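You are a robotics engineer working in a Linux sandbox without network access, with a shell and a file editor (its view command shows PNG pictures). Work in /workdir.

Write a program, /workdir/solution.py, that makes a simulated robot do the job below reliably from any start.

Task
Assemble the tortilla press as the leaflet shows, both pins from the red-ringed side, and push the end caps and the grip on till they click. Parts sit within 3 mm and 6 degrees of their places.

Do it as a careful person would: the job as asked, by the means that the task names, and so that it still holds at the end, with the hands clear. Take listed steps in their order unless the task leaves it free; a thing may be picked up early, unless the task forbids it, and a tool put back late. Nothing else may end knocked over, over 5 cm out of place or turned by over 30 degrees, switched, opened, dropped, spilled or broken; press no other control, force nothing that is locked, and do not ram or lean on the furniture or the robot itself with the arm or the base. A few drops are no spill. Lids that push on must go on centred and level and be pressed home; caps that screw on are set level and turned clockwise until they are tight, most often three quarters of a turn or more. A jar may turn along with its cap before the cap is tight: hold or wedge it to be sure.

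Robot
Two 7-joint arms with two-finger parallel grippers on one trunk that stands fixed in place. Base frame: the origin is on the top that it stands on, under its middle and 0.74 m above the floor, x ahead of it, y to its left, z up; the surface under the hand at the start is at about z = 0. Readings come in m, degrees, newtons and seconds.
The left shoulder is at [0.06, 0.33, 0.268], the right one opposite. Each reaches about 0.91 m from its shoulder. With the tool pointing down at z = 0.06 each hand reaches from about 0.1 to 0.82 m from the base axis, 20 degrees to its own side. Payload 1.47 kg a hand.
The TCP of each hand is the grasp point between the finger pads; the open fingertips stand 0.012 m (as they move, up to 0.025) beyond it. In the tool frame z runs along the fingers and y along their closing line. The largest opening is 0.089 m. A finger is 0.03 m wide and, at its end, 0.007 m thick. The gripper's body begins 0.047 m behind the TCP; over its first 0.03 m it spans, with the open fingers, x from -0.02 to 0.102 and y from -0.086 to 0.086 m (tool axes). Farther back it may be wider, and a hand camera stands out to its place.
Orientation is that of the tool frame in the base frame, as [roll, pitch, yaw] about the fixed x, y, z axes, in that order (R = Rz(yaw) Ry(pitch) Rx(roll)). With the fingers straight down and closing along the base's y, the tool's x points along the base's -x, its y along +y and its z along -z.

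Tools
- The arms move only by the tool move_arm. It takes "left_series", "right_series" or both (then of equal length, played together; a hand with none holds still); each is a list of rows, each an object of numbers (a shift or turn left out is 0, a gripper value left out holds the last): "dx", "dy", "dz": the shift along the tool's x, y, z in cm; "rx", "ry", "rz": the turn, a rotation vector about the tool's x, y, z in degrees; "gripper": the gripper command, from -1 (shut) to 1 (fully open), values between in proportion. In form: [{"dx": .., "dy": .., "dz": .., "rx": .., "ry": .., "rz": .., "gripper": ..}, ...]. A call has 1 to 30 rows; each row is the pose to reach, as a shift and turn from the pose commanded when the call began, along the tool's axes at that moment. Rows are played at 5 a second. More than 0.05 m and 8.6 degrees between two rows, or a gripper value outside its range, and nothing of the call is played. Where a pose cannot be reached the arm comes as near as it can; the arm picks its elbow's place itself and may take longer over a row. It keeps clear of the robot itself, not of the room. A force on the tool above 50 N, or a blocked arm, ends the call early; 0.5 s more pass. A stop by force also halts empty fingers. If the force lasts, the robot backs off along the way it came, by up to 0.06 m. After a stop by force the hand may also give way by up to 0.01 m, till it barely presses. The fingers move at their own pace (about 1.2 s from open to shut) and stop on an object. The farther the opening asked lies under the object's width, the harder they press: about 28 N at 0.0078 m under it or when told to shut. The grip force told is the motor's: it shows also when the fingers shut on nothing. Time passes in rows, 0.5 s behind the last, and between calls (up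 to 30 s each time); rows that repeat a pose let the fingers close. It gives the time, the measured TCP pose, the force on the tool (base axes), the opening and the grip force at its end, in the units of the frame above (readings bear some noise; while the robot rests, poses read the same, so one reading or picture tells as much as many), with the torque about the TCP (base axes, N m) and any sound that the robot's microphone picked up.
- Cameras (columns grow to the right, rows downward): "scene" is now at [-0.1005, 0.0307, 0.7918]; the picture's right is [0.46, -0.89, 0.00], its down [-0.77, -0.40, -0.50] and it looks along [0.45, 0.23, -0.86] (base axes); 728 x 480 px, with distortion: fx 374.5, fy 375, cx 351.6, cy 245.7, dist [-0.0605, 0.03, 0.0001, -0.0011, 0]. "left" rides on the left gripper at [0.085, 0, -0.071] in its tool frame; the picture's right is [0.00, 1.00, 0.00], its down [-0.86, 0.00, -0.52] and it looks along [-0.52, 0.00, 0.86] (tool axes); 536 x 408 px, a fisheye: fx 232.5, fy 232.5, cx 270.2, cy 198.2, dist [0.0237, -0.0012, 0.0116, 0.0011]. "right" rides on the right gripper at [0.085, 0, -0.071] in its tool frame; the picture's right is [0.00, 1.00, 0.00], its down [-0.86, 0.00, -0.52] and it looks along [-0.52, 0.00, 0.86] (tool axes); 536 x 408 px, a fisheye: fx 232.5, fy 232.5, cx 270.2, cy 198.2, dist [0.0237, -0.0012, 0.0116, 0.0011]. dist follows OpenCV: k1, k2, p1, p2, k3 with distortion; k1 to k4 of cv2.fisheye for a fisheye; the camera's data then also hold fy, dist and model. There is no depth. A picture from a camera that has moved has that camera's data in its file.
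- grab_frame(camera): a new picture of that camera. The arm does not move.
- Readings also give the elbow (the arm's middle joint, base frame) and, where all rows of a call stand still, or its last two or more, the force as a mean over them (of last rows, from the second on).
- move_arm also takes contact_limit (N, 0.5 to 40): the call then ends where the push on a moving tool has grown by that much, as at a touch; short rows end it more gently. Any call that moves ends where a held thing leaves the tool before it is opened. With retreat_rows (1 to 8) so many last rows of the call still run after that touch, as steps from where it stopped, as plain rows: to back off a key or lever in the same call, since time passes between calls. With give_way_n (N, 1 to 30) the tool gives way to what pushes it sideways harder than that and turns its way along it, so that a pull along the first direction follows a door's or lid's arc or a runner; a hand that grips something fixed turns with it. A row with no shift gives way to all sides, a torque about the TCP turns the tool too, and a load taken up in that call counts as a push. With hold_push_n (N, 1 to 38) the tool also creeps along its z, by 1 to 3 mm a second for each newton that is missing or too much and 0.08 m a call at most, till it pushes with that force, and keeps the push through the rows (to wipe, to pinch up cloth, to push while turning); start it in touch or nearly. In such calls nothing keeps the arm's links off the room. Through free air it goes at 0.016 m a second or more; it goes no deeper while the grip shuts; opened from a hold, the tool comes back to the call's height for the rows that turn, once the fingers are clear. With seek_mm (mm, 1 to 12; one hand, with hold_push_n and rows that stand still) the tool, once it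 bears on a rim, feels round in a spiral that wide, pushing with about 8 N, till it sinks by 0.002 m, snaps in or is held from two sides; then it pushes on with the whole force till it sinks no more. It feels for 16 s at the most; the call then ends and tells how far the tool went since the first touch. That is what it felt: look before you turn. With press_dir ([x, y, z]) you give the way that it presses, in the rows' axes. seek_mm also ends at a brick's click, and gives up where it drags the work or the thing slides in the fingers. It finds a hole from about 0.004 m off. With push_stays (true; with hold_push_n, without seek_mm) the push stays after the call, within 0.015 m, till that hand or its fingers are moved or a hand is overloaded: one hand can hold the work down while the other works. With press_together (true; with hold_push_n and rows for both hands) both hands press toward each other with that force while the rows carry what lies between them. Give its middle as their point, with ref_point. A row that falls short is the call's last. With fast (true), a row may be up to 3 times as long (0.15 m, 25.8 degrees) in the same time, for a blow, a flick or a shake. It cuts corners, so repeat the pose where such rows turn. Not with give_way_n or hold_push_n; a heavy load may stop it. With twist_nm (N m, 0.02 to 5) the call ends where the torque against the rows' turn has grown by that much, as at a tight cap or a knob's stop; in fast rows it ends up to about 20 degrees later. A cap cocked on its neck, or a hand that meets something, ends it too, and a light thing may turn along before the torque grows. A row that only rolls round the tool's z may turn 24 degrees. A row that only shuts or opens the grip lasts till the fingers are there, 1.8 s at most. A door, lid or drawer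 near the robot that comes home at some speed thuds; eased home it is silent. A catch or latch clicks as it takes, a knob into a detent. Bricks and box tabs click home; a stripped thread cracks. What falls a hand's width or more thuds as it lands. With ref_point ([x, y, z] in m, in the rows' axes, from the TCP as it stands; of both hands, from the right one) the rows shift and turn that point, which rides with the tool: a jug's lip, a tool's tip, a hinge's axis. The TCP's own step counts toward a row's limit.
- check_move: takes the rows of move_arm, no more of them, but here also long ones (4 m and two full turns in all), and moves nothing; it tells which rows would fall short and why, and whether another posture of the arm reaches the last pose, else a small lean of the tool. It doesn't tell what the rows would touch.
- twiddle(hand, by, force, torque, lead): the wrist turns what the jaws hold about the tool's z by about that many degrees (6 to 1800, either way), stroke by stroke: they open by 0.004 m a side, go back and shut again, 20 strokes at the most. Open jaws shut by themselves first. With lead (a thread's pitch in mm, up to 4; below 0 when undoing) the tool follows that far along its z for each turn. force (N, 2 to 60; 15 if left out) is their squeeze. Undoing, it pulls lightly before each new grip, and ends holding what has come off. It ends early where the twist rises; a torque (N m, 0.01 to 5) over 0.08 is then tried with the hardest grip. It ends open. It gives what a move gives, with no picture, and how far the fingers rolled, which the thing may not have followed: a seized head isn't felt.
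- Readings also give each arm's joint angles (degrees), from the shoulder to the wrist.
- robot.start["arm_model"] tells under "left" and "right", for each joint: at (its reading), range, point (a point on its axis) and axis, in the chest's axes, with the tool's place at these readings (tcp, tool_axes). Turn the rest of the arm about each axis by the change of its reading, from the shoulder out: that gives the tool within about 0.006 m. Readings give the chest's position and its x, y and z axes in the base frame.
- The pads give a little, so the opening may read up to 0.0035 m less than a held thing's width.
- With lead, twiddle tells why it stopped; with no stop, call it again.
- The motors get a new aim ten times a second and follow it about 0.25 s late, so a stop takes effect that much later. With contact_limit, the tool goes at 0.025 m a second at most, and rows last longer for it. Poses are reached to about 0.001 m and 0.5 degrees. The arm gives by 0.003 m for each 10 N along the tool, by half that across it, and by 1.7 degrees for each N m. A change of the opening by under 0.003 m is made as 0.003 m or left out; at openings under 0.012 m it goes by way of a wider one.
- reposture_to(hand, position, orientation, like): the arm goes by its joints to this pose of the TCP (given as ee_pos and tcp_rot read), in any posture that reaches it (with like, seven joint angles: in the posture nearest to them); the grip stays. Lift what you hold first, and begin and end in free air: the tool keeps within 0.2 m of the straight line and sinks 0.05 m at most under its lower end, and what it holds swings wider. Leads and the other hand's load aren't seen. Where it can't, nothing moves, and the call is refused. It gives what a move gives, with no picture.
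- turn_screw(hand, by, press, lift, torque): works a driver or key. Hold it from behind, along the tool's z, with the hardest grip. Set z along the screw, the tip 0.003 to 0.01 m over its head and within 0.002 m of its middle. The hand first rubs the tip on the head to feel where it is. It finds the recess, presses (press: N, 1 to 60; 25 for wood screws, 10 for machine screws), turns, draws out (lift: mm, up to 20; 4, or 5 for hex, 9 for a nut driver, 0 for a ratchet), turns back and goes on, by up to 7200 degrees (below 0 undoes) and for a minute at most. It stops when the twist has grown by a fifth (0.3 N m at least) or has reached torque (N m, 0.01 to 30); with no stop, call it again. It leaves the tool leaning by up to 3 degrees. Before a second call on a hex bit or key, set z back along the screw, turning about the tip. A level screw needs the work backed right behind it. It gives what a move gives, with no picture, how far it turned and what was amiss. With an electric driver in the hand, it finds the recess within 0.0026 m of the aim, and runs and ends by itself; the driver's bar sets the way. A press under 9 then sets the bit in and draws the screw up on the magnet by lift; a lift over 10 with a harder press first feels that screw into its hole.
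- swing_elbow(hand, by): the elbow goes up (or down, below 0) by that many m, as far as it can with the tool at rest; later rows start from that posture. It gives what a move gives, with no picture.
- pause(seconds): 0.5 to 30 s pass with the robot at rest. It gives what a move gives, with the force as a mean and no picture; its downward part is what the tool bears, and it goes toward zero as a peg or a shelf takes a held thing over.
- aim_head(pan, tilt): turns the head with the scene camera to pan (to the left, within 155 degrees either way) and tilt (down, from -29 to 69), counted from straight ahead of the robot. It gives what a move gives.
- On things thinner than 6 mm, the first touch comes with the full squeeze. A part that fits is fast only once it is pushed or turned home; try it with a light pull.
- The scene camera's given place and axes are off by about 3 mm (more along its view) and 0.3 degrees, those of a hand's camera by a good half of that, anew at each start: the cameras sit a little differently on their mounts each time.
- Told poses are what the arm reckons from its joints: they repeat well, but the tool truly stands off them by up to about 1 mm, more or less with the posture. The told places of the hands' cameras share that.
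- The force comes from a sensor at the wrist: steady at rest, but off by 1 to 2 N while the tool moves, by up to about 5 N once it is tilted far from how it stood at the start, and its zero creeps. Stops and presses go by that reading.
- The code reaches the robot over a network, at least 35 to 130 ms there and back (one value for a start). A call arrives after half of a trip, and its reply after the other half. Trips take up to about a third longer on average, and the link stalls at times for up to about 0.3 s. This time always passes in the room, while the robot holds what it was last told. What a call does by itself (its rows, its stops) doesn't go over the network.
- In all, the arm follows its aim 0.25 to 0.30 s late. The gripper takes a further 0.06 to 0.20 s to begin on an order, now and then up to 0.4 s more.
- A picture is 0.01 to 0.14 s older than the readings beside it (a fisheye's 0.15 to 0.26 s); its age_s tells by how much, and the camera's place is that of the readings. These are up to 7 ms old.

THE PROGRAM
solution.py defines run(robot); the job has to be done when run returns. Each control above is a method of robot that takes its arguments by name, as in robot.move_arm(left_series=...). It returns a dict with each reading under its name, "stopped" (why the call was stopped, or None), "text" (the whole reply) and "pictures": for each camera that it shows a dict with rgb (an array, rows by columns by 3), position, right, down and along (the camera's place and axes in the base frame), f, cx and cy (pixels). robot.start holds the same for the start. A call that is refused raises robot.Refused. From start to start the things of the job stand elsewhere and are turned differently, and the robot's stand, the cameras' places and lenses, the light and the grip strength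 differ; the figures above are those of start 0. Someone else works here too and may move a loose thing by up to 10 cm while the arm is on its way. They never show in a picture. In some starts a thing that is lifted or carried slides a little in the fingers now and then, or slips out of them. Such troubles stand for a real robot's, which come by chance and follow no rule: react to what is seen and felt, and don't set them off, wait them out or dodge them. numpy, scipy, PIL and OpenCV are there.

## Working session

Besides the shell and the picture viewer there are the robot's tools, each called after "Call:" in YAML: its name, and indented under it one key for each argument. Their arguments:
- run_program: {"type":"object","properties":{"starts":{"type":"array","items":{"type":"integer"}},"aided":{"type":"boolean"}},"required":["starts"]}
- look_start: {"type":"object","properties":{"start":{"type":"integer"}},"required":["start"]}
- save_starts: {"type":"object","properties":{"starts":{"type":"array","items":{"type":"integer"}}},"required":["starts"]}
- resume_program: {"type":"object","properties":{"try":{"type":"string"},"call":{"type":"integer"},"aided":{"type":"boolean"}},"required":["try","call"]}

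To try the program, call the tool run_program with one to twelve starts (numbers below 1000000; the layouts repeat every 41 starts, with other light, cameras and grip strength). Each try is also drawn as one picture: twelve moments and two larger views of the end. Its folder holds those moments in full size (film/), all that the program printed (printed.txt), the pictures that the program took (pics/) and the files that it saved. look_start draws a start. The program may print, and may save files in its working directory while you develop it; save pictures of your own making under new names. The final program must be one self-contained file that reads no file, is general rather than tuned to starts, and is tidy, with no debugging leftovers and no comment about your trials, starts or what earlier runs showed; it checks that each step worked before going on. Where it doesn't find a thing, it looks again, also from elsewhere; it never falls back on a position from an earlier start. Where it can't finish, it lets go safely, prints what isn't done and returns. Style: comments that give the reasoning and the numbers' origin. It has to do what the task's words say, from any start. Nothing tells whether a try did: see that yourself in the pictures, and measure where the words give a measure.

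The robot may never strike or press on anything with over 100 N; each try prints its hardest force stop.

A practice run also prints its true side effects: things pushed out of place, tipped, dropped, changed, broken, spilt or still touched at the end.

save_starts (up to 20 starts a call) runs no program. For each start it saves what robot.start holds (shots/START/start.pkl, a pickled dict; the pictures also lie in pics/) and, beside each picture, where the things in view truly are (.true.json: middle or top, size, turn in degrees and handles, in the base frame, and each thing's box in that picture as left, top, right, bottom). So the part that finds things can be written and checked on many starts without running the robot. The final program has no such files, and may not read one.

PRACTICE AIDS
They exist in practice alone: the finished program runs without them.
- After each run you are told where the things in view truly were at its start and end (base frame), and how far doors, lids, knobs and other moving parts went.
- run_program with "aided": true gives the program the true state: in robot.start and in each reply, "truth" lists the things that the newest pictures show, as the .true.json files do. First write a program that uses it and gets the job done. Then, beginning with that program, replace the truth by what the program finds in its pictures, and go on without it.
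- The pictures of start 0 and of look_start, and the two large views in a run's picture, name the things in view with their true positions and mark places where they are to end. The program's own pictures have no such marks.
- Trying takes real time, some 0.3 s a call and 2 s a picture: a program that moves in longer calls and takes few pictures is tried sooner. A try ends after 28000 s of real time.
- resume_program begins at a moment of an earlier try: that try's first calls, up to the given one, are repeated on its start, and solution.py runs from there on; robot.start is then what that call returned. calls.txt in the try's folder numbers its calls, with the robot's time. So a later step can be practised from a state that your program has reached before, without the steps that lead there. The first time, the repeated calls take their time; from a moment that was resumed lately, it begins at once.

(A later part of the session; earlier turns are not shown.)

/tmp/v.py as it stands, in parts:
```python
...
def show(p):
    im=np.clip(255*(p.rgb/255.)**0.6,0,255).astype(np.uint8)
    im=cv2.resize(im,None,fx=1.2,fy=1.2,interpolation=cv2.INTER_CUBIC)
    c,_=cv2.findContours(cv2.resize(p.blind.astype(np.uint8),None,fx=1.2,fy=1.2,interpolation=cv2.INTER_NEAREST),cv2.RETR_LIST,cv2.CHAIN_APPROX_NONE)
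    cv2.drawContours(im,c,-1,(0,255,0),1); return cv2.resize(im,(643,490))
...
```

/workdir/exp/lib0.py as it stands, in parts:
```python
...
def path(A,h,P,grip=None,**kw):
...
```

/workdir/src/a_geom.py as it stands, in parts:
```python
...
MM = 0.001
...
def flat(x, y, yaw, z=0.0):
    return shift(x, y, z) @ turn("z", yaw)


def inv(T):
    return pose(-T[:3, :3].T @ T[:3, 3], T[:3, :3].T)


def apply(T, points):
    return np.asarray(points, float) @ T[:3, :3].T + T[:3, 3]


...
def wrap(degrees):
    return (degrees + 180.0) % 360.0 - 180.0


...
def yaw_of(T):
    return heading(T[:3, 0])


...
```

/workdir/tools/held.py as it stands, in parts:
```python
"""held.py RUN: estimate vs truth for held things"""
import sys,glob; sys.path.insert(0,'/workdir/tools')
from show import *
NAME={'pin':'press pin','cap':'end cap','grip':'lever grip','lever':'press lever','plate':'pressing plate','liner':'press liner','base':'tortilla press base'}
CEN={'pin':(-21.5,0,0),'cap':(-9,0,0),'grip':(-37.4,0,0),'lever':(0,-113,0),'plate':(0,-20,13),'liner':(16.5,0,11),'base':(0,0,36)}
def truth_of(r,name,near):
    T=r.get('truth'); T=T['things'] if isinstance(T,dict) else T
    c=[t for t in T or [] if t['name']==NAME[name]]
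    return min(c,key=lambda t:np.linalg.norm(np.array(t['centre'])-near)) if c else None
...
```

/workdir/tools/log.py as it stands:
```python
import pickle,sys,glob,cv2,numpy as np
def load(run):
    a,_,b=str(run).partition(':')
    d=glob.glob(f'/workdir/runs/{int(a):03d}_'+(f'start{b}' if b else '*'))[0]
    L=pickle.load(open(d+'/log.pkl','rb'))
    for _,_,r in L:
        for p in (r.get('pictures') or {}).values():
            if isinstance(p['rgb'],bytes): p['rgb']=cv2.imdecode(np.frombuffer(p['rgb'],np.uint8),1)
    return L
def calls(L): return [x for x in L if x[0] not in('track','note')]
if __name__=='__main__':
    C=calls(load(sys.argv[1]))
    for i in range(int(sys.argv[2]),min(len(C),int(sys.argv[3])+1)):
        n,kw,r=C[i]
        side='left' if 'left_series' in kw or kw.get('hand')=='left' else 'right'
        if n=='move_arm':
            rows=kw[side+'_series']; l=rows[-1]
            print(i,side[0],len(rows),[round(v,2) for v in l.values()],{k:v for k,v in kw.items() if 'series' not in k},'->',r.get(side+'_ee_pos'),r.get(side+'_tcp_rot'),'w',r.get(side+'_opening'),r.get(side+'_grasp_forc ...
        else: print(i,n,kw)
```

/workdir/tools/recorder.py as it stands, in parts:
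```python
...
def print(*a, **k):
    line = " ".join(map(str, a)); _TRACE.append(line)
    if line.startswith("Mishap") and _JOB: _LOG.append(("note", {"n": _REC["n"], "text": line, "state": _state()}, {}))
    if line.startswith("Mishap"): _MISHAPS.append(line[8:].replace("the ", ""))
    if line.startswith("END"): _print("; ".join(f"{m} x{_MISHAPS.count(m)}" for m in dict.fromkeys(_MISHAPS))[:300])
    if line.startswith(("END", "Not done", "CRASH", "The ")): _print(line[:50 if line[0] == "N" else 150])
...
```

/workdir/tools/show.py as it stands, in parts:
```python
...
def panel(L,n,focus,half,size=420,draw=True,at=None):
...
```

```bash
cd /workdir && export OMP_NUM_THREADS=1 OPENBLAS_NUM_THREADS=1 && python3 - <<'E'
import sys; sys.path.insert(0,'tools')
from log import *
for run,n in (('18:8',101),('18:7',28),('18:4',60)):
    C=calls(load(run)); r=C[n][2]; kw=C[n][1]
    side='left' if 'left_series' in kw else 'right'
    print(run,n,r['stopped'],'|', [round(x['dz'],2) for x in kw[side+'_series']], C[n-2][2][side+'_ee_pos'], r[side+'_ee_pos'], r[side+'_joint angles'], r[side+'_elbow'])
    print(list(k for k in r if 'left' not in k and 'right' not in k))
    for m in (n-1,n):
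        T=C[m][2].get('truth'); T=T['things'] if isinstance(T,dict) else T
        print(m,[(t['name'][-6:],t['centre'],t['yaw']) for t in T or [] if 'lever' in t['name'] or 'plate' in t['name']])
E
python3 tools/log.py 18:7 26 36 j | cut -c1-300
```

```text
18:8 101 stopped in row 12 (left hand): the force on the tool changed by as much as was asked; the commanded pose now lies on the row's line, as far along as the tool got | [0.25, 0.5, 1.0, 1.49, 1.99, 2.48, 2.98, 3.48, 3.97, 4.47, 4.96, 4.96] [0.3384, 0.2081, 0.0776] [0.3391, 0.2093, 0.0332] [-13.1, -7.1, 39.1, 162.3, 10.7, 23.9, 9.1] [0.072, 0.2989, 0.5641]
['stopped', 'text', 'time_s', 'chest position', 'chest axes', 'head pan, tilt', 'truth', 'pictures']
100 [(' plate', [0.384, -0.163, 0.041], -95.0), (' lever', [0.306, 0.213, 0.008], -97.0), ('r grip', [0.398, 0.275, 0.011], -67.0)]
101 [(' plate', [0.384, -0.163, 0.041], -95.0), (' lever', [0.237, 0.251, 0.008], -97.0), ('r grip', [0.398, 0.275, 0.011], -67.0)]
18:7 28 stopped in row 12 (left hand): the force on the tool changed by as much as was asked; the commanded pose now lies on the row's line, as far along as the tool got | [0.25, 0.5, 0.98, 1.46, 1.95, 2.43, 2.91, 3.39, 3.87, 4.35, 4.84, 4.84] [0.3572, 0.4661, 0.0801] [0.3576, 0.4647, 0.0328] [-31.7, -1.8, 7.4, 158.1, 0.4, 23.9, -35.2] [0.1, 0.3471, 0.562]
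['stopped', 'text', 'time_s', 'chest position', 'chest axes', 'head pan, tilt', 'truth', 'pictures']
27 [(' plate', [0.346, 0.467, 0.013], -101.0), (' lever', [0.339, 0.609, 0.008], -94.0), ('r grip', [0.164, 0.553, 0.011], -103.0)]
28 [(' plate', [0.346, 0.467, 0.013], -101.0), (' lever', [0.339, 0.609, 0.008], -94.0), ('r grip', [0.164, 0.553, 0.011], -103.0)]
18:4 60 stopped in row 13 (left hand): the force on the tool changed by as much as was asked; the commanded pose now lies on the row's line, as far along as the tool got | [0.25, 0.5, 0.96, 1.41, 1.87, 2.32, 2.78, 3.23, 3.69, 4.14, 4.6, 5.05, 5.05] [0.2625, 0.1483, 0.1094] [0.2606, 0.1475, 0.0608] [58.6, -19.9, -19.5, 168.0, -12.0, 31.7, -97.7] [0.0468, 0.385, 0.5601]
['stopped', 'text', 'time_s', 'chest position', 'chest axes', 'head pan, tilt', 'truth', 'pictures']
59 [(' plate', [0.251, 0.142, 0.041], -58.0), (' lever', [0.331, 0.606, 0.008], -95.0), ('r grip', [0.292, 0.709, 0.011], -107.0)]
60 [(' plate', [0.251, 0.142, 0.041], -58.0), (' lever', [0.331, 0.606, 0.008], -95.0), ('r grip', [0.292, 0.709, 0.011], -107.0)]
26 l 15 [32.57, 5.24, 1.83, -0.28, -0.26, 98.67, -0.33] {} -> [0.3572, 0.4661, 0.0801] [179.7, -0.2, -10.7] w 0.0304 0.1 F [-0.2, 0.0, 0.5] 47.0   [-31.4, -11.6, 7.0, 157.0, 3.1, 34.5, -37.8]
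27 grab_frame {'camera': 'left'}
28 l 12 [0.09, -0.01, 4.84, 0.21, -0.24, -0.05] {'contact_limit': 6} -> [0.3576, 0.4647, 0.0328] [179.9, 0.2, -10.7] w 0.0304 0.4 F [-0.2, -0.4, 1.0] 50.3 stopped in row 12 (left hand): the force on the tool changed  [-31.7, -1.8, 7.4, 158.1, 0.4, 23.9, -35.2]
29 l 6 [-0.03, 0.02, -8.72, 0.0, 0.0, 0.0] {} -> [0.3574, 0.4652, 0.1196] [180.0, 0.2, -10.6] w 0.0304 0.2 F [-0.2, 0.0, 0.3] 52.1   [-30.4, -17.9, 6.2, 154.5, 2.6, 43.5, -37.0]
30 l 3 [-1.77, -0.21, -2.25, 0.08, 0.21, -10.7, 1.0] {} -> [0.3412, 0.47, 0.1419] [-180.0, 0.1, -0.1] w 0.089 0.0 F [-0.1, -0.2, 0.4] 54.0   [-32.5, -23.8, 6.2, 155.1, 3.2, 48.7, -29.1]
31 grab_frame {'camera': 'left'}
32 l 3 [1.71, 0.41, 6.02, -0.1, 0.11, 10.69, -0.33] {} -> [0.358, 0.4662, 0.0818] [179.9, 0.2, -10.7] w 0.0301 0.0 F [-0.5, 0.4, 0.4] 55.9   [-30.1, -11.6, 5.9, 156.6, 2.0, 35.1, -36.8]
33 grab_frame {'camera': 'left'}
34 l 12 [0.04, -0.02, 4.99, 0.04, 0.16, 0.02] {'contact_limit': 6} -> [0.3582, 0.466, 0.0327] [179.9, 0.1, -10.7] w 0.0301 0.0 F [0.0, 0.5, 0.7] 59.0   [-30.2, -1.6, 5.8, 158.0, 0.5, 23.7, -35.6]
35 l 1 [0.0, 0.0, 0.0, 0.0, 0.0, 0.0, -1.0] {} -> [0.3582, 0.4657, 0.033] [179.8, 0.1, -10.7] w 0.016 26.0 F [-0.1, -1.1, 1.7] 60.6   [-30.2, -1.7, 5.8, 158.0, 0.6, 23.8, -35.7]
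36 l 1 [0.0, 0.0, 0.0, 0.0, 0.0, 0.0] {} -> [0.3582, 0.4658, 0.033] [179.9, 0.1, -10.7] w 0.016 25.8 F [0.6, -1.0, 1.2] 61.4   [-30.2, -1.7, 5.8, 158.0, 0.6, 23.8, -35.6]
```

```bash
cd /workdir && export OMP_NUM_THREADS=1 OPENBLAS_NUM_THREADS=1 && awk '/make_reach/{c=1} c' runs/018_start4/trace.txt | head -64 | cut -c1-150
```

```text
#43 t=80.0 make_reachable 
   #46 track base True 0.74/0.75 n=208 d=(0.8 -0.8 -0.1 | 0.0 0.0 0.1)
   #47 t=96.3 r lim=6 F=[-0.3, -0.1, 0.0] w=0.062 
   #57 track base True 0.82/0.57 n=321 d=(-0.5 1.5 0.0 | 0.0 0.0 -0.2)
   #57 track plate True 0.79/0.79 n=324 d=(-0.5 -3.0 0.0 | 0.0 0.0 0.4)
   seated plate False (-0.2 -2.8 -1.1 | 0.0 0.0 -0.2)
#57 t=122.6 recover 
#57 t=122.6 pick plate left lean 0 at (269.4 152.7 26.9 | 0.0 0.0 -58.3)
   #59 track plate True 0.71/0.71 n=350 d=(-0.1 -1.4 0.0 | 0.0 0.0 0.1)
   #60 t=131.5 l lim=6 F=[-0.6, 0.7, 1.7] w=0.0296 TOUCH
Mishap: the fingers met something on their way down to the plate
#60 t=131.5 recover 
   seated plate False (-0.4 -4.1 -1.1 | 0.0 0.0 -0.1)
#61 t=132.9 recover 
#61 t=132.9 pick plate left lean 0 at (268.2 152.1 26.9 | 0.0 0.0 -58.2)
   #63 track plate True 0.70/0.71 n=349 d=(-0.0 0.2 0.0 | 0.0 0.0 -0.1)
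   #64 t=137.2 l lim=6 F=[-1.1, 0.5, 3.2] w=0.03 
   #67 t=141.7 l lim=8 F=[0.0, 0.0, -4.3] w=0.016 
#68 t=143.2 present left
   #70 track plate held True 0.80/0.80 n=299 d=(-0.2 -0.3 -0.9 | -0.1 0.0 0.3)
   #70 track base True 0.94/0.94 n=85 d=(-0.2 -1.0 0.0 | 0.0 0.0 -0.2)
   #71 t=146.9 l lim=5 F=[-0.1, 0.1, -4.2] w=0.016 
   #72 track plate held True 0.85/0.84 n=302 d=(-0.0 -0.0 -0.1 | -0.0 0.0 -0.1)
   #72 track base True 0.91/0.91 n=142 d=(0.4 0.1 0.2 | 0.0 0.0 -0.1)
   #73 t=148.4 l lim=5 F=[-0.1, 0.0, -4.2] w=0.016 
   #74 t=151.2 l lim=7 F=[-0.7, 0.6, -2.0] w=0.016 TOUCH
   lowered to -0.1
   #77 track base True 0.91/0.91 n=280 d=(-0.1 -0.1 0.2 | 0.0 0.0 0.1)
   #77 track plate True 0.76/0.76 n=354 d=(1.3 0.4 -0.3 | 0.0 0.0 -0.4)
   seated plate True (1.3 0.4 -0.3 | 0.0 0.0 -0.4)
#77 t=154.0 inspect pin
   #79 search pin(385.2 -174.0 19.5 | 0.0 0.0 -87.0)
#79 t=156.9 pick pin right lean 0 at (385.2 -174.0 19.5 | 0.0 0.0 -87.0)
   #81 track pin True 0.89/0.89 n=45 d=(-0.5 -0.3 0.0 | 0.0 0.0 -0.0)
   #82 t=164.0 r lim=6 F=[0.0, -0.2, 0.5] w=0.0331 
#85 t=167.7 present right
   #88 track pin held True 0.83/0.84 n=106 d=(0.1 -0.1 -0.2 | -0.0 -0.1 0.2)
   #88 track base True 0.83/0.86 n=149 d=(-0.0 -0.4 0.0 | 0.0 0.0 0.1)
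   #89 t=175.9 r lim=5 F=[-0.3, 0.0, 0.0] w=0.0196 
   #90 track pin held True 0.59/0.63/0.62/0.53/0.39 n=93 d=(1.6 -0.1 -19.8 | -0.0 -8.5 -0.8)
   #90 track base True 0.85/0.85 n=126 d=(-0.1 -0.3 -0.0 | 0.0 0.0 0.1)
   #91 t=178.4 r lim=5 F=[-0.6, 0.2, 0.3] w=0.0196 
   #92 track pin held True 0.75/0.76/0.76/0.69/0.52 n=117 d=(0.1 -0.1 -0.1 | 0.0 -0.1 -0.1)
   #92 track base True 0.79/0.79 n=163 d=(-0.4 -0.0 -0.0 | 0.0 0.0 0.0)
   #93 t=180.2 r lim=5 F=[-0.5, 0.0, 0.2] w=0.0196 
   #94 t=184.8 r lim=5 F=[-0.2, -0.4, 0.0] w=0.0196 
   short by -1.1
   #97 track base True 0.86/0.86 n=274 d=(-0.2 -0.0 0.1 | 0.0 0.0 -0.1)
   #97 track pin False 0.02/0.08 n=42 d=(0.0 0.0 0.0 | 0.0 0.0 0.0)
#97 t=187.4 find pin
   #97 search pin(241.8 25.1 10.0 | 0.0 -6.6 154.4)
Mishap: the pin didn't stay on the press
#97 t=187.4 recover 
   seated plate True (1.3 0.4 -0.3 | 0.0 0.0 -0.4)
#97 t=187.4 inspect pin
   #99 search pin(241.7 24.1 10.0 | 0.0 -6.6 149.2)
Mishap: no hand can take the pin to its place
#99 t=189.9 recover 
   seated plate True (1.3 0.4 -0.3 | 0.0 0.0 -0.4)
#100 t=191.7 inspect pin
   #102 search pin(241.7 23.9 10.0 | 0.0 -6.6 149.2)
Mishap: no hand can take the pin to its place
#102 t=192.8 recover 
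   seated plate True (1.3 0.4 -0.3 | 0.0 0.0 -0.4)
```

```bash
cd /workdir && export OMP_NUM_THREADS=1 OPENBLAS_NUM_THREADS=1 && awk '/pick plate/{c=1} /make_reach/{c=0} c' runs/018_start9/trace.txt | head -44 | cut -c1-130; echo; awk '/pick plate/{c=1} /make_reach/{c=0} c' runs/018_start6/trace.txt | head -24 | cut -c1-130;  python3 tools/held.py 018 0 | grep "^[69] .* plate" | cut -c1-170
```

```text
#26 t=46.7 pick plate left lean 0 at (214.8 -32.6 0.0 | 0.0 0.0 -89.8)
   #28 track plate True 0.87/0.87 n=322 d=(3.6 -4.2 0.0 | 0.0 0.0 -0.3)
   #30 track plate True 0.89/0.89 n=328 d=(0.1 0.1 0.0 | 0.0 0.0 0.1)
   #31 t=56.6 l lim=6 F=[0.1, -0.2, 0.0] w=0.03 
#34 t=60.3 present left
   #37 track plate held True 0.89/0.89 n=259 d=(-0.0 -0.1 -1.0 | 0.4 0.0 -0.5)
   #37 track base True 0.60/0.60/0.60/0.60 n=87 d=(0.6 1.2 0.1 | 0.0 0.0 -0.1)
   #38 t=67.8 l lim=5 F=[0.1, -0.4, -4.9] w=0.0159 
   #39 track plate held True 0.86/0.86 n=270 d=(-0.1 -0.0 -0.0 | 0.1 0.0 -0.2)
   #39 track base True 0.71/0.71 n=92 d=(-0.4 1.1 -0.0 | 0.0 0.0 0.0)
   #40 t=69.2 l lim=5 F=[0.3, -0.3, -4.7] w=0.0159 
   #41 t=71.5 l lim=7 F=[-0.3, 0.6, -2.6] w=0.0159 TOUCH
   lowered to 6.8
Mishap: the plate stopped above its seat
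#41 t=71.5 recover 
#42 t=72.8 present left
   #44 track plate held True 0.88/0.92 n=257 d=(0.2 -1.2 -0.7 | -2.5 -0.0 0.1)
   #44 track base True 0.77/0.78 n=89 d=(-0.0 -0.7 0.0 | 0.0 0.0 0.1)
   #45 t=76.5 l lim=5 F=[0.0, -0.5, -4.9] w=0.0159 
   #46 track plate held True 0.91/0.91 n=269 d=(0.1 0.0 0.0 | -0.7 -0.0 0.1)
   #46 track base True 0.71/0.71 n=77 d=(0.4 0.3 -0.0 | 0.0 0.0 0.0)
   #47 t=78.0 l lim=5 F=[0.0, -0.8, -4.7] w=0.0159 
   #48 t=80.0 l lim=7 F=[0.0, 1.4, -5.0] w=0.0159 TOUCH
   lowered to 8.1
Mishap: the plate stopped above its seat
#48 t=80.0 recover 
#49 t=81.4 lay left
   #51 track plate held True 0.92/0.94 n=273 d=(-0.0 -0.6 -0.8 | -1.8 -0.0 -0.1)
   #52 t=87.7 l lim=7 F=[0.1, -0.7, -3.2] w=0.0159 TOUCH
   lowered to 0.3
#54 t=90.7 pick plate left lean 0 at (210.7 -36.3 0.0 | 0.0 0.0 -90.1)
   #56 track plate True 0.87/0.87 n=329 d=(-0.5 1.6 0.0 | 0.0 0.0 0.5)
   #57 t=94.8 l lim=6 F=[-0.8, -0.5, 0.9] w=0.0297 
#60 t=98.4 present left
   #62 track plate held True 0.92/0.92 n=261 d=(0.1 -0.6 -1.2 | 0.1 0.0 -0.4)
   #62 track base True 0.82/0.82 n=64 d=(-0.1 0.6 -0.0 | 0.0 0.0 0.0)
   #63 t=103.0 l lim=5 F=[0.0, -0.5, -4.8] w=0.0159 
   #64 track plate held True 0.91/0.91 n=263 d=(0.0 -0.1 -0.0 | 0.1 0.0 -0.0)
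   #64 track base True 0.61/0.51/0.64/0.50 n=101 d=(-0.0 -0.4 -0.0 | 0.0 0.0 -0.1)
   #65 t=104.6 l lim=5 F=[-0.3, -0.5, -4.7] w=0.0159 
   #66 t=107.2 l lim=7 F=[-0.8, 1.4, 1.0] w=0.0159 
   lowered to -4.0
   #69 track base True 0.74/0.74 n=216 d=(-0.2 0.1 -0.1 | 0.0 0.0 -0.1)
   #69 track plate True 0.77/0.77 n=325 d=(-0.5 0.5 -0.9 | 0.0 0.0 0.5)

#24 t=43.2 pick plate left lean 0 at (209.8 -66.9 0.0 | 0.0 0.0 179.4)
   #26 track plate True 0.91/0.91 n=325 d=(1.2 -4.0 0.0 | 0.0 0.0 0.2)
   #28 track plate True 0.90/0.90 n=331 d=(0.1 0.1 0.0 | 0.0 0.0 -0.2)
   #29 t=50.5 l lim=6 F=[0.3, -0.1, 0.4] w=0.0296 
#32 t=54.0 present left
   #35 track plate held True 0.90/0.90 n=281 d=(0.1 -0.0 -1.1 | 0.3 0.0 -0.6)
   #35 track base True 0.85/0.85 n=71 d=(-0.1 0.6 0.0 | 0.0 0.0 -0.0)
   #36 t=62.9 l lim=5 F=[0.2, 0.0, -4.5] w=0.0161 
   #37 track plate held True 0.88/0.88 n=283 d=(-0.0 -0.0 0.0 | 0.1 0.0 -0.2)
   #37 track base True 0.67/0.67 n=83 d=(-0.2 1.0 0.0 | 0.0 0.0 0.0)
   #38 t=64.3 l lim=5 F=[0.4, 0.0, -4.5] w=0.0161 
   #39 t=66.4 l lim=7 F=[0.6, 1.4, -1.6] w=0.0161 TOUCH
   lowered to 7.7
Mishap: the plate stopped above its seat
#39 t=66.4 recover 
#40 t=67.8 present left
   #42 track plate held True 0.88/0.94 n=278 d=(0.2 -0.7 -0.6 | -3.9 -0.0 0.1)
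   #42 track base True 0.82/0.82 n=71 d=(-0.1 -0.5 -0.0 | 0.0 0.0 -0.1)
   #43 t=71.4 l lim=5 F=[0.2, -0.1, -4.5] w=0.0161 
   #44 track plate held True 0.94/0.94 n=281 d=(0.0 0.0 0.1 | -0.1 -0.0 0.1)
   #44 track base True 0.84/0.85 n=67 d=(0.1 0.4 0.0 | 0.0 0.0 0.1)
   #45 t=72.8 l lim=5 F=[0.3, -0.1, -4.4] w=0.0161 
   #46 t=75.5 l lim=7 F=[0.3, 0.1, -4.3] w=0.0161 TOUCH
   lowered to 1.5
6 35 plate True [0.9 0.9] true-before [ 0.4 -0.5 -1.3] true-after [ 0.5 -0.4 -0.1] tilt 0 est [ 0.3 -0.1]
6 37 plate True [0.88 0.88] true-before [ 0.6 -0.7 -0.4] true-after [ 0.7 -0.7 -0.4] tilt 0 est [0.2 0.1]
6 42 plate True [0.88 0.94] true-before [ 0.7 -0.3  0.7] true-after [ 0.5 -0.5 -0. ] tilt 4 est [-3.2 -0. ]
6 44 plate True [0.94 0.94] true-before [-0.2 -0.5 -0.8] true-after [-0.2 -0.5 -0.9] tilt 1 est [-0.3 -0. ]
6 69 plate True [0.81 0.81] true-before [ 0.1  1.1 -1.3] true-after [ 0.   0.4 -0.2] tilt 0 est [0.2 0.4]
6 71 plate True [0.86 0.86] true-before [-0.3  0.2 -0.6] true-after [-0.3  0.1 -0.4] tilt 0 est [-0.  -0.1]
9 37 plate True [0.89 0.89] true-before [-0.2 -1.8 -0.5] true-after [-0.  -1.6  0.7] tilt 1 est [ 0.5 -0.3]
9 39 plate True [0.86 0.86] true-before [-0.8 -1.9  0.2] true-after [-0.6 -1.8  0.3] tilt 0 est [-0.2 -0.1]
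9 44 plate True [0.88 0.92] true-before [ 0.  -0.5  1.4] true-after [-0.2  0.1  1.3] tilt 5 est [-2.6  0.1]
9 46 plate True [0.91 0.91] true-before [-0.9 -0.6  1.6] true-after [-1.  -0.8  1.3] tilt 2 est [-0.6  0. ]
9 51 plate True [0.92 0.94] true-before [-0.3 -0.1  1.3] true-after [-0.3 -0.   1.5] tilt 4 est [-1.5 -0.2]
9 62 plate True [0.92 0.92] true-before [-0.1 -2.4  0. ] true-after [-0.1 -1.8  1.2] tilt 0 est [-0.   0.4]
9 64 plate True [0.91 0.91] true-before [-0.4 -1.2  0.6] true-after [-0.4 -1.1  0.7] tilt 1 est [ 0.  -0.3]
9 90 plate True [0.81 0.81] true-before [-0.2  2.  -0.1] true-after [-0.3  1.9  0.8] tilt 0 est [-0.1  0.1]
9 92 plate True [0.81 0.82] true-before [-0.5  1.6  0.9] true-after [-0.3  1.6  1.1] tilt 0 est [0.1 0.1]
```

```bash
cd /workdir && export OMP_NUM_THREADS=1 OPENBLAS_NUM_THREADS=1 && python3 - <<'E'
import sys; sys.path.insert(0,'tools')
from held import *
ims=[]
for run,n in (('18:9',39),('18:9',46),('18:6',37)):
    L=load(run); C=calls(L); ims.append(panel(L,n,'base',230,520))
    for x in L:
        if x[0]=='track' and x[1]['n']==n:
            t=x[1]; c=np.array(CEN[t['name']])*MM; tr=truth_of(C[n][2],t['name'],apply(t['after'],c))
            print(run,n,t['name'],((np.array(tr['centre'])-apply(t['after'],c))@t['after'][:3,:3]*1000).round(1),tr['yaw'],round(yaw_of(t['after']),2))
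cv2.imwrite('/tmp/show.png',np.hstack(ims)[...,::-1])
E
```

```text
18:9 39 plate [-0.6 -1.8  0.3] -83.0 -83.82
18:9 39 base [-0.3 -1.6 -0.7] -84.0 -83.54
18:9 46 plate [-1.  -0.8  1.3] -83.0 -83.13
18:9 46 base [-0.6 -1.2 -0.7] -84.0 -83.44
18:6 37 plate [ 0.7 -0.7 -0.4] -88.0 -89.02
18:6 37 base [ 0.3 -1.  -0.5] -89.0 -88.97
```

View /tmp/show.png

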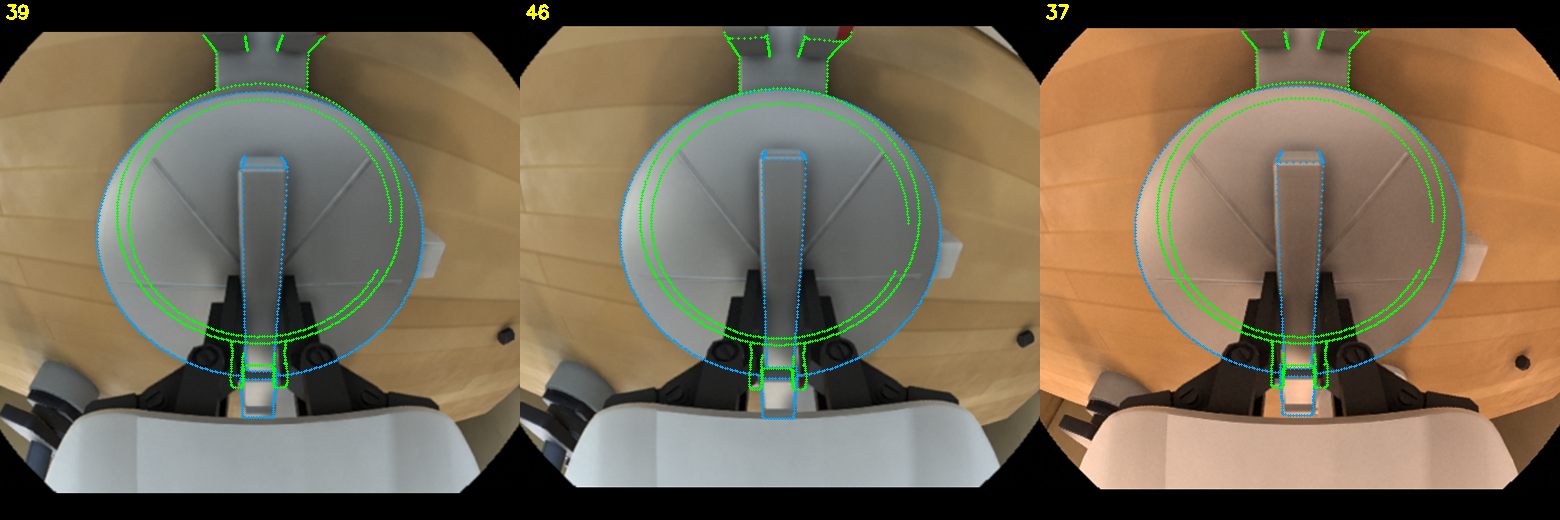

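```bash
cd /workdir && export OMP_NUM_THREADS=1 OPENBLAS_NUM_THREADS=1 && cat > /tmp/yawdev.py <<'E'
import sys; sys.path.insert(0,'/workdir/tools')
from held import *
import collections
for d in sorted(sum([glob.glob(f'/workdir/runs/{int(r):03d}_*') for r in sys.argv[1:]],[])):
    run=d.split('/')[-1].replace('_start',':'); L=load(run); C=calls(L); out=collections.defaultdict(list)
    for x in L:
        if x[0]=='track' and x[1]['held'] and x[1]['ok']:
            t=x[1]; O=inv(t['hand'])@t['after']; n=t['name']; cam=list(C[t['n']][2]['pictures'])[-1][0]
            ax=O[:3,1] if n in('plate','lever') else O[:3,0]
            out[n+cam+('+' if ax[0]>0 else '-')].append(np.degrees(np.arcsin(ax[1]))*np.sign(ax[0]))
    print(run,' '.join(f'{k}:{np.median(v):+.2f}' for k,v in out.items()))
E
python3 /tmp/yawdev.py 17 18
```

```text
017:0 linerl-:-0.00 platel+:-0.10 pinr-:+0.18 capr+:-0.01 leverl+:+0.21 pinl-:+0.13 capl+:-0.00 gripl+:-0.23
017:1 
017:2 linerr-:-0.21 platel-:-0.12 pinr-:-0.30
017:3 linerr-:-0.05 platel-:-0.07 pinr-:+0.42
017:4 linerl-:-0.05
017:5 linerr-:-0.03 platel-:-0.20 pinr-:+0.09 capr+:-0.00 leverr+:+0.10 gripl+:+0.04
017:6 linerr-:-0.02
017:7 linerl-:+0.22 platel+:+0.04 pinr-:-0.35 capr+:+0.01 leverl+:+0.14 pinl-:-0.03
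018:1 linerr-:+0.03 platel-:-0.09 pinr-:+0.08 capr+:-0.00 leverr+:+0.20 gripl-:+0.07 gripr+:-0.24
018:2 linerr-:-0.17 platel-:-0.20 pinr-:-0.01 capr+:+0.01 leverl+:+0.04 gripl+:-0.04
018:3 linerr-:+0.05 platel-:-0.04 platel+:+0.57 pinr-:-0.94 capr+:-0.01 leverl+:+0.15
018:4 linerl-:-0.26 platel+:-0.44 platel-:-0.23 pinr-:+0.57
018:6 linerr-:-0.21 platel+:+0.65 platel-:+0.18 pinr-:-0.30 capr+:-0.01 leverl+:+0.08 gripr+:+0.31
018:7 linerl-:+0.32 platel+:-0.01 pinr-:-0.01 capl-:-90.00 capr+:+0.02 leverl+:+0.18 pinl-:-0.26 capl+:+0.01 gripl+:+0.46
018:8 linerr-:-0.16 platel-:-0.22 pinr-:-0.92 capr+:-0.01 leverr+:-0.05 gripr+:+0.36
018:9 linerr-:-0.20 platel+:+0.58 platel-:-0.14 pinr-:+0.43 capr+:+0.01 leverl+:+0.19 gripr+:+0.16
```

```bash
cd /workdir && export OMP_NUM_THREADS=1 OPENBLAS_NUM_THREADS=1 && grep -nE "^#|Mishap|short|seated|lowered" runs/018_start1/trace.txt | cut -c1-110 | awk '/make_reach/{c=1} c' | cut -d: -f2- | tr '\n' ';' | sed 's/  */ /g' | cut -c1-5200; echo; tail -22 runs/018_start1/trace.txt | cut -c1-140
```

```text
#43 t=77.0 make_reachable ; seated plate True (0.5 -0.4 -0.7 | 0.0 0.0 -0.2);#43 t=77.0 inspect pin;#45 t=80.3 pick pin right lean 12 at (642.8 -370.6 19.5 | 0.0 0.0 -60.1);#51 t=91.9 present right; short by 0.2; seated pin True (0.0 -0.1 -1.2 | 0.0 0.0 0.2); seated pin True (0.0 -0.1 -1.2 | 0.0 0.0 0.2);#61 t=108.8 inspect cap;#65 t=115.9 pick cap right lean 0 at (622.1 -480.7 10.0 | 0.0 0.0 -32.1);#72 t=126.8 present right; short by 1.0; seated cap True (0.4 0.1 -0.0 | 0.0 0.0 0.0);#82 t=140.8 click_cap pin cap;#91 t=158.2 inspect lever;#94 t=163.7 pick lever right lean 0 at (231.8 199.0 8.0 | 0.0 0.0 -50.4);#101 t=175.1 present right; lowered to -0.7; seated lever True (-0.5 -0.0 -0.2 | 0.0 0.0 0.2); seated lever True (-0.5 -0.0 -0.2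 | 0.0 0.0 0.2);#110 t=186.3 inspect pin;#112 t=189.5 pick pin right lean 0 at (693.2 -341.2 19.5 | 0.0 0.0 -59.8);#118 t=200.8 present right; short by 42.4; short by 41.9; short by 58.7; short by 42.2; short by 42.3;Mishap: the pin didn't go through;#150 t=240.0 recover ; seated lever True (-2.9 0.2 -0.2 | 0.0 0.0 0.9);#151 t=241.5 present right; short by 58.8; short by 59.1; short by 57.9; short by 42.0; short by 42.8;Mishap: the pin didn't go through;#183 t=276.0 recover ;#184 t=277.5 lay right; lowered to -1.9; seated lever True (-2.6 0.2 -0.2 | 0.0 0.0 0.8);#189 t=287.1 pick pin right lean 0 at (692.1 -340.6 19.5 | 0.0 0.0 -59.6);#195 t=295.0 present right; short by 41.9; short by 42.6; short by 59.1; short by 42.6; short by 59.1;Mishap: the pin didn't go through;#227 t=332.7 recover ; seated lever True (-2.6 0.2 -0.2 | 0.0 0.0 0.8);#228 t=334.2 present right; short by 41.0; short by -0.3; seated pin True (-0.7 -0.2 -0.3 | 0.0 0.0 0.4); seated pin True (-0.7 -0.2 -0.3 | 0.0 0.0 0.4);#243 t=353.7 inspect cap;#248 t=363.2 pick cap right lean 0 at (415.9 -432.5 10.0 | 0.0 0.0 -78.7);#254 t=373.1 present right; short by 1.1; seated cap True (0.6 0.2 -0.1 | 0.0 0.0 0.0);#264 t=385.5 click_cap pin cap;#272 t=401.8 inspect grip;#277 t=409.8 pick grip left lean 24 at (69.6 222.5 11.0 | 0.0 0.0 62.1);#281 t=418.8 find grip;#283 t=420.6 inspect grip;#289 t=430.9 pick grip left lean 24 at (69.6 222.6 11.0 | 0.0 0.0 62.2);#292 t=436.4 find grip;#294 t=438.2 inspect grip;#300 t=447.6 pick grip left lean 24 at (69.2 222.8 11.0 | 0.0 0.0 62.3);#303 t=453.1 find grip;#305 t=455.0 inspect grip;#311 t=464.5 pick grip left lean 24 at (70.2 222.8 11.0 | 0.0 0.0 62.2);#314 t=470.0 find grip;#316 t=471.8 inspect grip;#322 t=481.4 pick grip left lean 24 at (69.8 222.6 11.0 | 0.0 0.0 62.3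);#325 t=486.9 find grip;#327 t=488.8 inspect grip;#333 t=498.3 pick grip left lean 24 at (70.2 222.6 11.0 | 0.0 0.0 62.3);#336 t=503.8 find grip;Mishap: the grip couldn't be taken up;#338 t=505.7 recover ;#338 t=505.7 inspect grip;#344 t=515.2 pick grip left lean 24 at (69.3 222.6 11.0 | 0.0 0.0 62.2);#347 t=520.8 find grip;#349 t=522.6 inspect grip;#355 t=532.1 pick grip left lean 24 at (68.9 222.6 11.0 | 0.0 0.0 62.2);#358 t=537.7 find grip;#360 t=539.6 inspect grip;#366 t=549.0 pick grip left lean 24 at (69.2 222.5 11.0 | 0.0 0.0 62.3);#369 t=554.5 find grip;#371 t=556.4 inspect grip;#377 t=565.9 pick grip left lean 24 at (69.2 222.3 11.0 | 0.0 0.0 62.2);#380 t=571.5 find grip;#382 t=573.4 inspect grip;#388 t=583.2 pick grip left lean 24 at (69.5 222.6 11.0 | 0.0 0.0 62.2);#391 t=588.9 find grip;#393 t=590.8 inspect grip;#399 t=600.2 pick grip left lean 24 at (69.5 222.6 11.0 | 0.0 0.0 62.1);#406 t=612.6 lay left; lowered to 0.4;Mishap: the grip couldn't be taken up;#412 t=624.2 recover ;#413 t=625.6 pick grip right lean 0 at (112.3 158.0 11.0 | 0.0 0.0 135.0);#420 t=638.4 present right; short by 6.4; short by -3.3;#439 t=669.0 check ; seated liner False (-0.1 2.5 -0.4 | 0.0 0.0 0.8); seated plate False (1.0 4.1 -0.7 | 0.0 0.0 -0.1); seated lever True (0.3 1.1 0.0 | 0.1 0.0 -0.2); seated grip False (3.8 -0.2 0.0 | 0.0 0.0 0.1); seated pin False (0.6 3.7 -1.3 | 0.0 0.0 0.1); seated pin False (0.5 3.8 -0.4 | 0.0 0.0 0.2); seated cap False (0.3 4.7 -0.1 | 0.0 0.0 0.1); seated cap False (-0.1 3.7 -0.1 | 0.0 0.0 0.0);

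   #442 track plate True 0.85/0.85 n=204 d=(0.5 4.5 0.0 | 0.0 0.0 0.1)
   seated plate False (1.0 4.1 -0.7 | 0.0 0.0 -0.1)
The plate may have shifted
   #442 track lever True 0.59/0.62 n=181 d=(1.3 2.1 -0.0 | 0.0 -0.0 -0.3)
   seated lever True (0.3 1.1 0.0 | 0.1 0.0 -0.2)
   #442 track grip True 0.87/0.97 n=43 d=(3.8 -0.2 0.0 | 0.0 0.0 0.1)
   seated grip False (3.8 -0.2 0.0 | 0.0 0.0 0.1)
The grip may have shifted
   #442 track pin True 0.64/0.80 n=20 d=(-1.3 3.9 0.0 | 0.0 0.0 -0.1)
   seated pin False (0.6 3.7 -1.3 | 0.0 0.0 0.1)
The pin may have shifted
   #442 track pin True 0.98/0.98 n=27 d=(-1.3 4.2 0.0 | 0.0 0.0 -0.0)
   seated pin False (0.5 3.8 -0.4 | 0.0 0.0 0.2)
The pin may have shifted
   #442 track cap True 0.77/1.00 n=15 d=(0.1 4.3 0.0 | 0.0 0.0 0.1)
   seated cap False (0.3 4.7 -0.1 | 0.0 0.0 0.1)
The cap may have shifted
   #442 track cap True 0.96/0.96 n=23 d=(-0.2 3.4 0.0 | 0.0 0.0 0.0)
   seated cap False (-0.1 3.7 -0.1 | 0.0 0.0 0.0)
The cap may have shifted
Done: the press is assembled.
END calls=442 t=672.8 cpu=41
```

```bash
cd /workdir && export OMP_NUM_THREADS=1 OPENBLAS_NUM_THREADS=1 && python3 - <<'E'
import sys; sys.path.insert(0,'tools')
from held import *
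L=load('18:1'); C=calls(L)
for n in list(range(104,150))+list(range(195,203))+list(range(228,240)):
    r=C[n][2]; T=r.get('truth'); T=T['things'] if isinstance(T,dict) else T
    if not T or not (C[n][0]=='move_arm' and C[n][1].get('contact_limit')==5 and r['stopped'] or n in (109,120,122,197,230)): continue
    g=lambda nm:[t for t in T if t['name']==NAME[nm]]
    if not g('base'): continue
    b=g('base')[0]; B=flat(*b['centre'][:2],b['yaw'])
    print(n,b['centre'],b['yaw'],[(nm,(apply(inv(B),t['centre'])*1000).round(0).tolist(),t['yaw'],t['tilt']) for nm in('lever','pin') for t in g(nm) if t['centre'][2]>0.045],r.get('right_wrist_force'))
E
awk '/#118 t=/{c=1} /#150 t=/{c=0} c' runs/018_start1/trace.txt | grep -E "pin held|short" | cut -c1-120; python3 tools/show.py 18:1 pin 120 122r 126 230r
```

```text
109 [0.396, -0.132, 0.036] -43.0 [('lever', [-1.0, 5.0, 62.0], -43.0, 90)] [-0.1, 0.1, -0.2]
120 [0.396, -0.132, 0.036] -43.0 [('lever', [-1.0, 5.0, 62.0], -43.0, 90), ('pin', [70.0, 114.0, 95.0], -133.0, 90)] None
122 [0.396, -0.132, 0.036] -43.0 [('lever', [-1.0, 5.0, 62.0], -43.0, 90), ('pin', [69.0, 115.0, 62.0], -142.0, 92)] None
124 [0.395, -0.131, 0.036] -42.0 [('lever', [-0.0, 5.0, 62.0], -42.0, 90), ('pin', [48.0, 114.0, 63.0], -141.0, 92)] [0.6, 0.3, 1.1]
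130 [0.395, -0.13, 0.036] -42.0 [('lever', [-1.0, 4.0, 62.0], -42.0, 90), ('pin', [45.0, 114.0, 62.0], -134.0, 90)] [0.2, 0.4, 0.3]
136 [0.394, -0.13, 0.036] -41.0 [('lever', [-0.0, 5.0, 62.0], -41.0, 90), ('pin', [63.0, 114.0, 60.0], -155.0, 96)] [-0.2, 0.1, -0.2]
142 [0.393, -0.129, 0.036] -41.0 [('lever', [-0.0, 5.0, 62.0], -41.0, 90), ('pin', [46.0, 115.0, 62.0], -129.0, 89)] [-0.1, 0.0, -0.4]
148 [0.393, -0.128, 0.036] -40.0 [('lever', [-1.0, 4.0, 62.0], -40.0, 90), ('pin', [46.0, 113.0, 62.0], -129.0, 89)] [0.3, 0.5, 0.1]
197 [0.39, -0.125, 0.036] -37.0 [('lever', [-1.0, 4.0, 62.0], -37.0, 90), ('pin', [74.0, 112.0, 94.0], -127.0, 90)] None
201 [0.39, -0.125, 0.036] -37.0 [('lever', [-1.0, 4.0, 62.0], -37.0, 90), ('pin', [45.0, 114.0, 62.0], -131.0, 91)] [0.1, 0.7, -0.5]
230 [0.388, -0.123, 0.036] -35.0 [('lever', [-1.0, 4.0, 62.0], -35.0, 90), ('pin', [72.0, 113.0, 95.0], -138.0, 93)] None
234 [0.388, -0.123, 0.036] -35.0 [('lever', [-1.0, 2.0, 62.0], -35.0, 90), ('pin', [44.0, 114.0, 62.0], -132.0, 92)] [-0.1, 0.1, 1.2]
   #120 track pin held True 0.81/0.91 n=103 d=(0.5 0.1 -1.6 | -0.0 1.5 -0.4)
   #122 track pin held True 0.90/0.91 n=103 d=(0.0 -0.0 -0.0 | -0.0 0.1 -0.0)
   short by 42.4
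   #126 track pin held True 0.89/0.89 n=103 d=(-0.0 -0.0 -0.0 | -0.0 0.1 0.1)
   #128 track pin held True 0.89/0.89 n=103 d=(-0.0 0.0 0.0 | -0.0 0.1 0.0)
   short by 41.9
   #132 track pin held True 0.89/0.89 n=103 d=(-0.1 -0.0 0.0 | -0.0 0.1 0.0)
   #134 track pin held True 0.87/0.88 n=104 d=(0.1 0.0 0.0 | -0.0 0.1 0.0)
   short by 58.7
   #138 track pin held True 0.88/0.88 n=104 d=(-0.0 0.0 0.0 | 0.0 0.1 0.0)
   #140 track pin held True 0.87/0.87 n=104 d=(-0.1 0.0 0.0 | -0.0 0.0 0.1)
   short by 42.2
   #144 track pin held True 0.89/0.89 n=104 d=(-0.0 -0.0 -0.1 | -0.0 -0.1 0.1)
   #146 track pin held True 0.89/0.88 n=104 d=(-0.0 0.0 0.0 | -0.0 -0.0 0.0)
   short by 42.3
```

View /tmp/show.png

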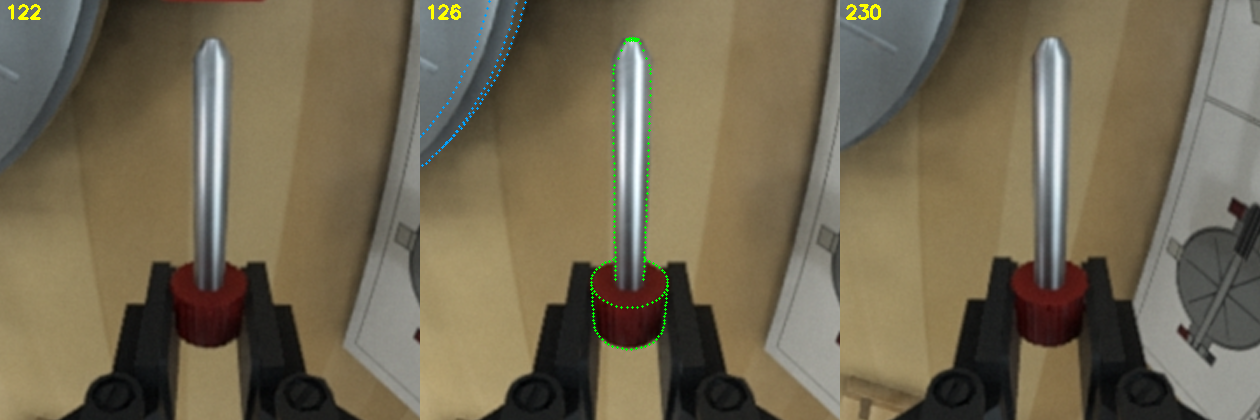

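```bash
cd /workdir && export OMP_NUM_THREADS=1 OPENBLAS_NUM_THREADS=1 && cat > tools/errs.py <<'E'
"""errs.py thr RUN... : standing things, estimate vs truth"""
import sys; sys.path.insert(0,'/workdir/tools')
from held import *
import collections
thr=float(sys.argv[1]); allv=collections.defaultdict(list)
for d in sorted(sum([glob.glob(f'/workdir/runs/{int(r):03d}_*') for r in sys.argv[2:]],[])):
    run=d.split('/')[-1].replace('_start',':'); L=load(run); C=calls(L)
    for x in L:
        if x[0]=='track' and x[1]['ok'] and x[1]['name'] in('base','lever','plate','liner'):
            t=x[1]; n=t['name']; c=np.array(CEN[n])*MM; tr=truth_of(C[t['n']][2],n,apply(t['after'],c))
            if tr is None: continue
            e0,e1=[(np.array(tr['centre'])-apply(t[k],c))@t[k][:3,:3]*1000 for k in ('before','after')]
            allv[n+'H'*t['held']].append(np.r_[e1,wrap(2*(tr['yaw']-yaw_of(t['after'])))/2])
            if np.abs(e1[:2]).max()>thr: print(run,t['n'],n,'H'*t['held'],np.round(t['scores'],2),e0.round(1),e1.round(1))
for k,v in allv.items(): print(k,len(v),np.mean(v,0).round(2),np.std(v,0).round(2))
E
python3 tools/errs.py 2.2 17 18 | cut -c1-120
```

```text
017:0 228 lever  [0.67 0.71] [-0.6 -2.4 -0.5] [-0.8 -2.2 -1. ]
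017:0 237 lever  [0.81 0.85] [-1.2 -2.4 -1.2] [-1.3 -2.7 -1.2]
017:3 16 base  [0.89 0.94] [-2.3  1.1 -0. ] [ 2.4 -1.2  0. ]
017:3 62 base  [0.54 0.61 0.39] [-0.6  0.4 -0.4] [-0.4  2.3 -0.5]
017:3 68 base  [0.61 0.61 0.39] [-0.4  2.3 -0.5] [ 0.1  2.5 -0.5]
017:3 85 base  [0.62 0.62 0.4 ] [ 0.1  2.5 -0.5] [ 0.5  2.7 -0.6]
017:3 91 base  [0.61 0.61 0.39] [ 0.5  2.7 -0.6] [ 0.4  2.9 -0.6]
017:3 108 base  [0.61 0.61 0.38] [ 0.4  2.9 -0.6] [ 0.2  3.1 -0.6]
017:3 131 base  [0.61 0.61 0.41] [ 0.6  2.2 -0.6] [ 0.4  2.4 -0.6]
017:3 137 base  [0.61 0.61 0.41] [ 0.4  2.4 -0.6] [ 0.3  2.3 -0.5]
017:7 41 base  [0.64 0.64 0.61] [ 1.4 -0.2 -0.4] [ 2.5 -0.4 -0. ]
018:1 97 lever  [0.95 0.95] [0.8 1.  0. ] [0.3 3.6 0. ]
018:1 103 lever H [0.68 0.72] [ 0.5  3.3 -0.4] [0.6 3.1 0.3]
018:1 105 lever H [0.69 0.7 ] [-0.1  2.5  0.4] [-0.1  2.4  0.9]
018:1 110 lever  [0.72 0.75] [ 0.2  2.5 -0.3] [ 0.5  2.5 -0.1]
018:1 150 lever  [0.46 0.32] [-1.1  2.8  0.2] [-0.1  2.6  0.1]
018:1 183 lever  [0.56 0.58] [0.  2.8 0.4] [-0.1  2.8  0.4]
018:1 442 base  [0.73 0.77] [ 0.6  3.8 -0.1] [0.8 3.5 0. ]
018:7 33 plate  [0.91 0.91] [ 2.1 -0.2 -0. ] [ 2.2 -0.1  0. ]
018:7 57 plate  [0.91 0.91] [1.1 0.7 0. ] [2.2 0.5 0. ]
018:7 286 lever  [0.56 0.42] [ 2.8 -0.9 -0.2] [ 3.3  0.2 -0.2]
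018:9 56 plate  [0.87 0.87] [-0.2 -0.7 -0. ] [ 0.1 -2.3 -0. ]
018:9 81 base  [0.33 0.62 0.56 0.62] [ 9.1 -5.5 -0. ] [-2.6  0.6 -0.1]
018:9 81 plate  [0.67 0.67] [-1.3 -4.6  0.8] [-2.4 -0.4  0.8]
018:9 178 lever  [0.77 0.78] [-0.3 -2.1 -0. ] [-0.4 -2.7  0.2]
018:9 264 base  [0.79 0.8 ] [-0.4  4.7 -0.5] [-2.6  0.6 -0.5]
018:9 264 plate  [0.68 0.68] [-2.6  1.  -0.3] [-2.4  1.1 -0.3]
018:9 264 lever  [0.54 0.54] [-3.5  1.2 -0.4] [-2.7  1.9 -0.4]
liner 41 [-0.04  0.06 -0.24  0.03] [0.88 0.73 0.39 0.44]
linerH 36 [-0.24 -0.06 -0.64  0.06] [0.77 0.66 0.39 0.38]
base 373 [-0.   -0.01 -0.4   0.11] [0.84 0.73 0.35 0.35]
plate 57 [ 0.12 -0.29  0.16  0.12] [1.02 0.93 0.37 0.36]
plateH 47 [-0.12 -0.11  0.18  0.06] [0.65 0.89 0.58 0.42]
lever 55 [-0.15 -0.51 -0.34  0.04] [0.93 1.34 0.51 0.41]
leverH 21 [-0.1  -0.36  0.33  0.12] [0.79 1.3  0.68 0.34]
```

```bash
cd /workdir && export OMP_NUM_THREADS=1 OPENBLAS_NUM_THREADS=1 && cat > /tmp/lev.py <<'E'
import sys; sys.path.insert(0,'/workdir/tools')
from held import *
rows=[]
for run in sys.argv[1:]:
    L=load(run); C=calls(L); ims=[]
    tr=[x[1] for x in L if x[0]=='track' and x[1]['name']=='lever' and x[1]['ok']]
    h=[i for i,t in enumerate(tr) if t['held']]
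    for t in (tr[h[0]-1],tr[h[0]],tr[h[1]],tr[h[1]+1]):
        c=np.array(CEN['lever'])*MM; T=truth_of(C[t['n']][2],'lever',apply(t['after'],c))
        e0,e1=[((np.array(T['centre'])-apply(t[k],c))@t[k][:3,:3]*1000)[1] for k in ('before','after')]
        im=panel(L,t['n'],'lever',45,330,at=(0,-0.004,0)); cv2.putText(im,f'{run} {e0:.1f}>{e1:.1f}',(60,18),0,0.6,(255,255,0),2); ims.append(im)
    rows.append(np.hstack(ims))
cv2.imwrite('/tmp/show.png',np.vstack(rows)[...,::-1])
E
python3 /tmp/lev.py 18:1 18:9 17:0
```

```text
(no output)
```

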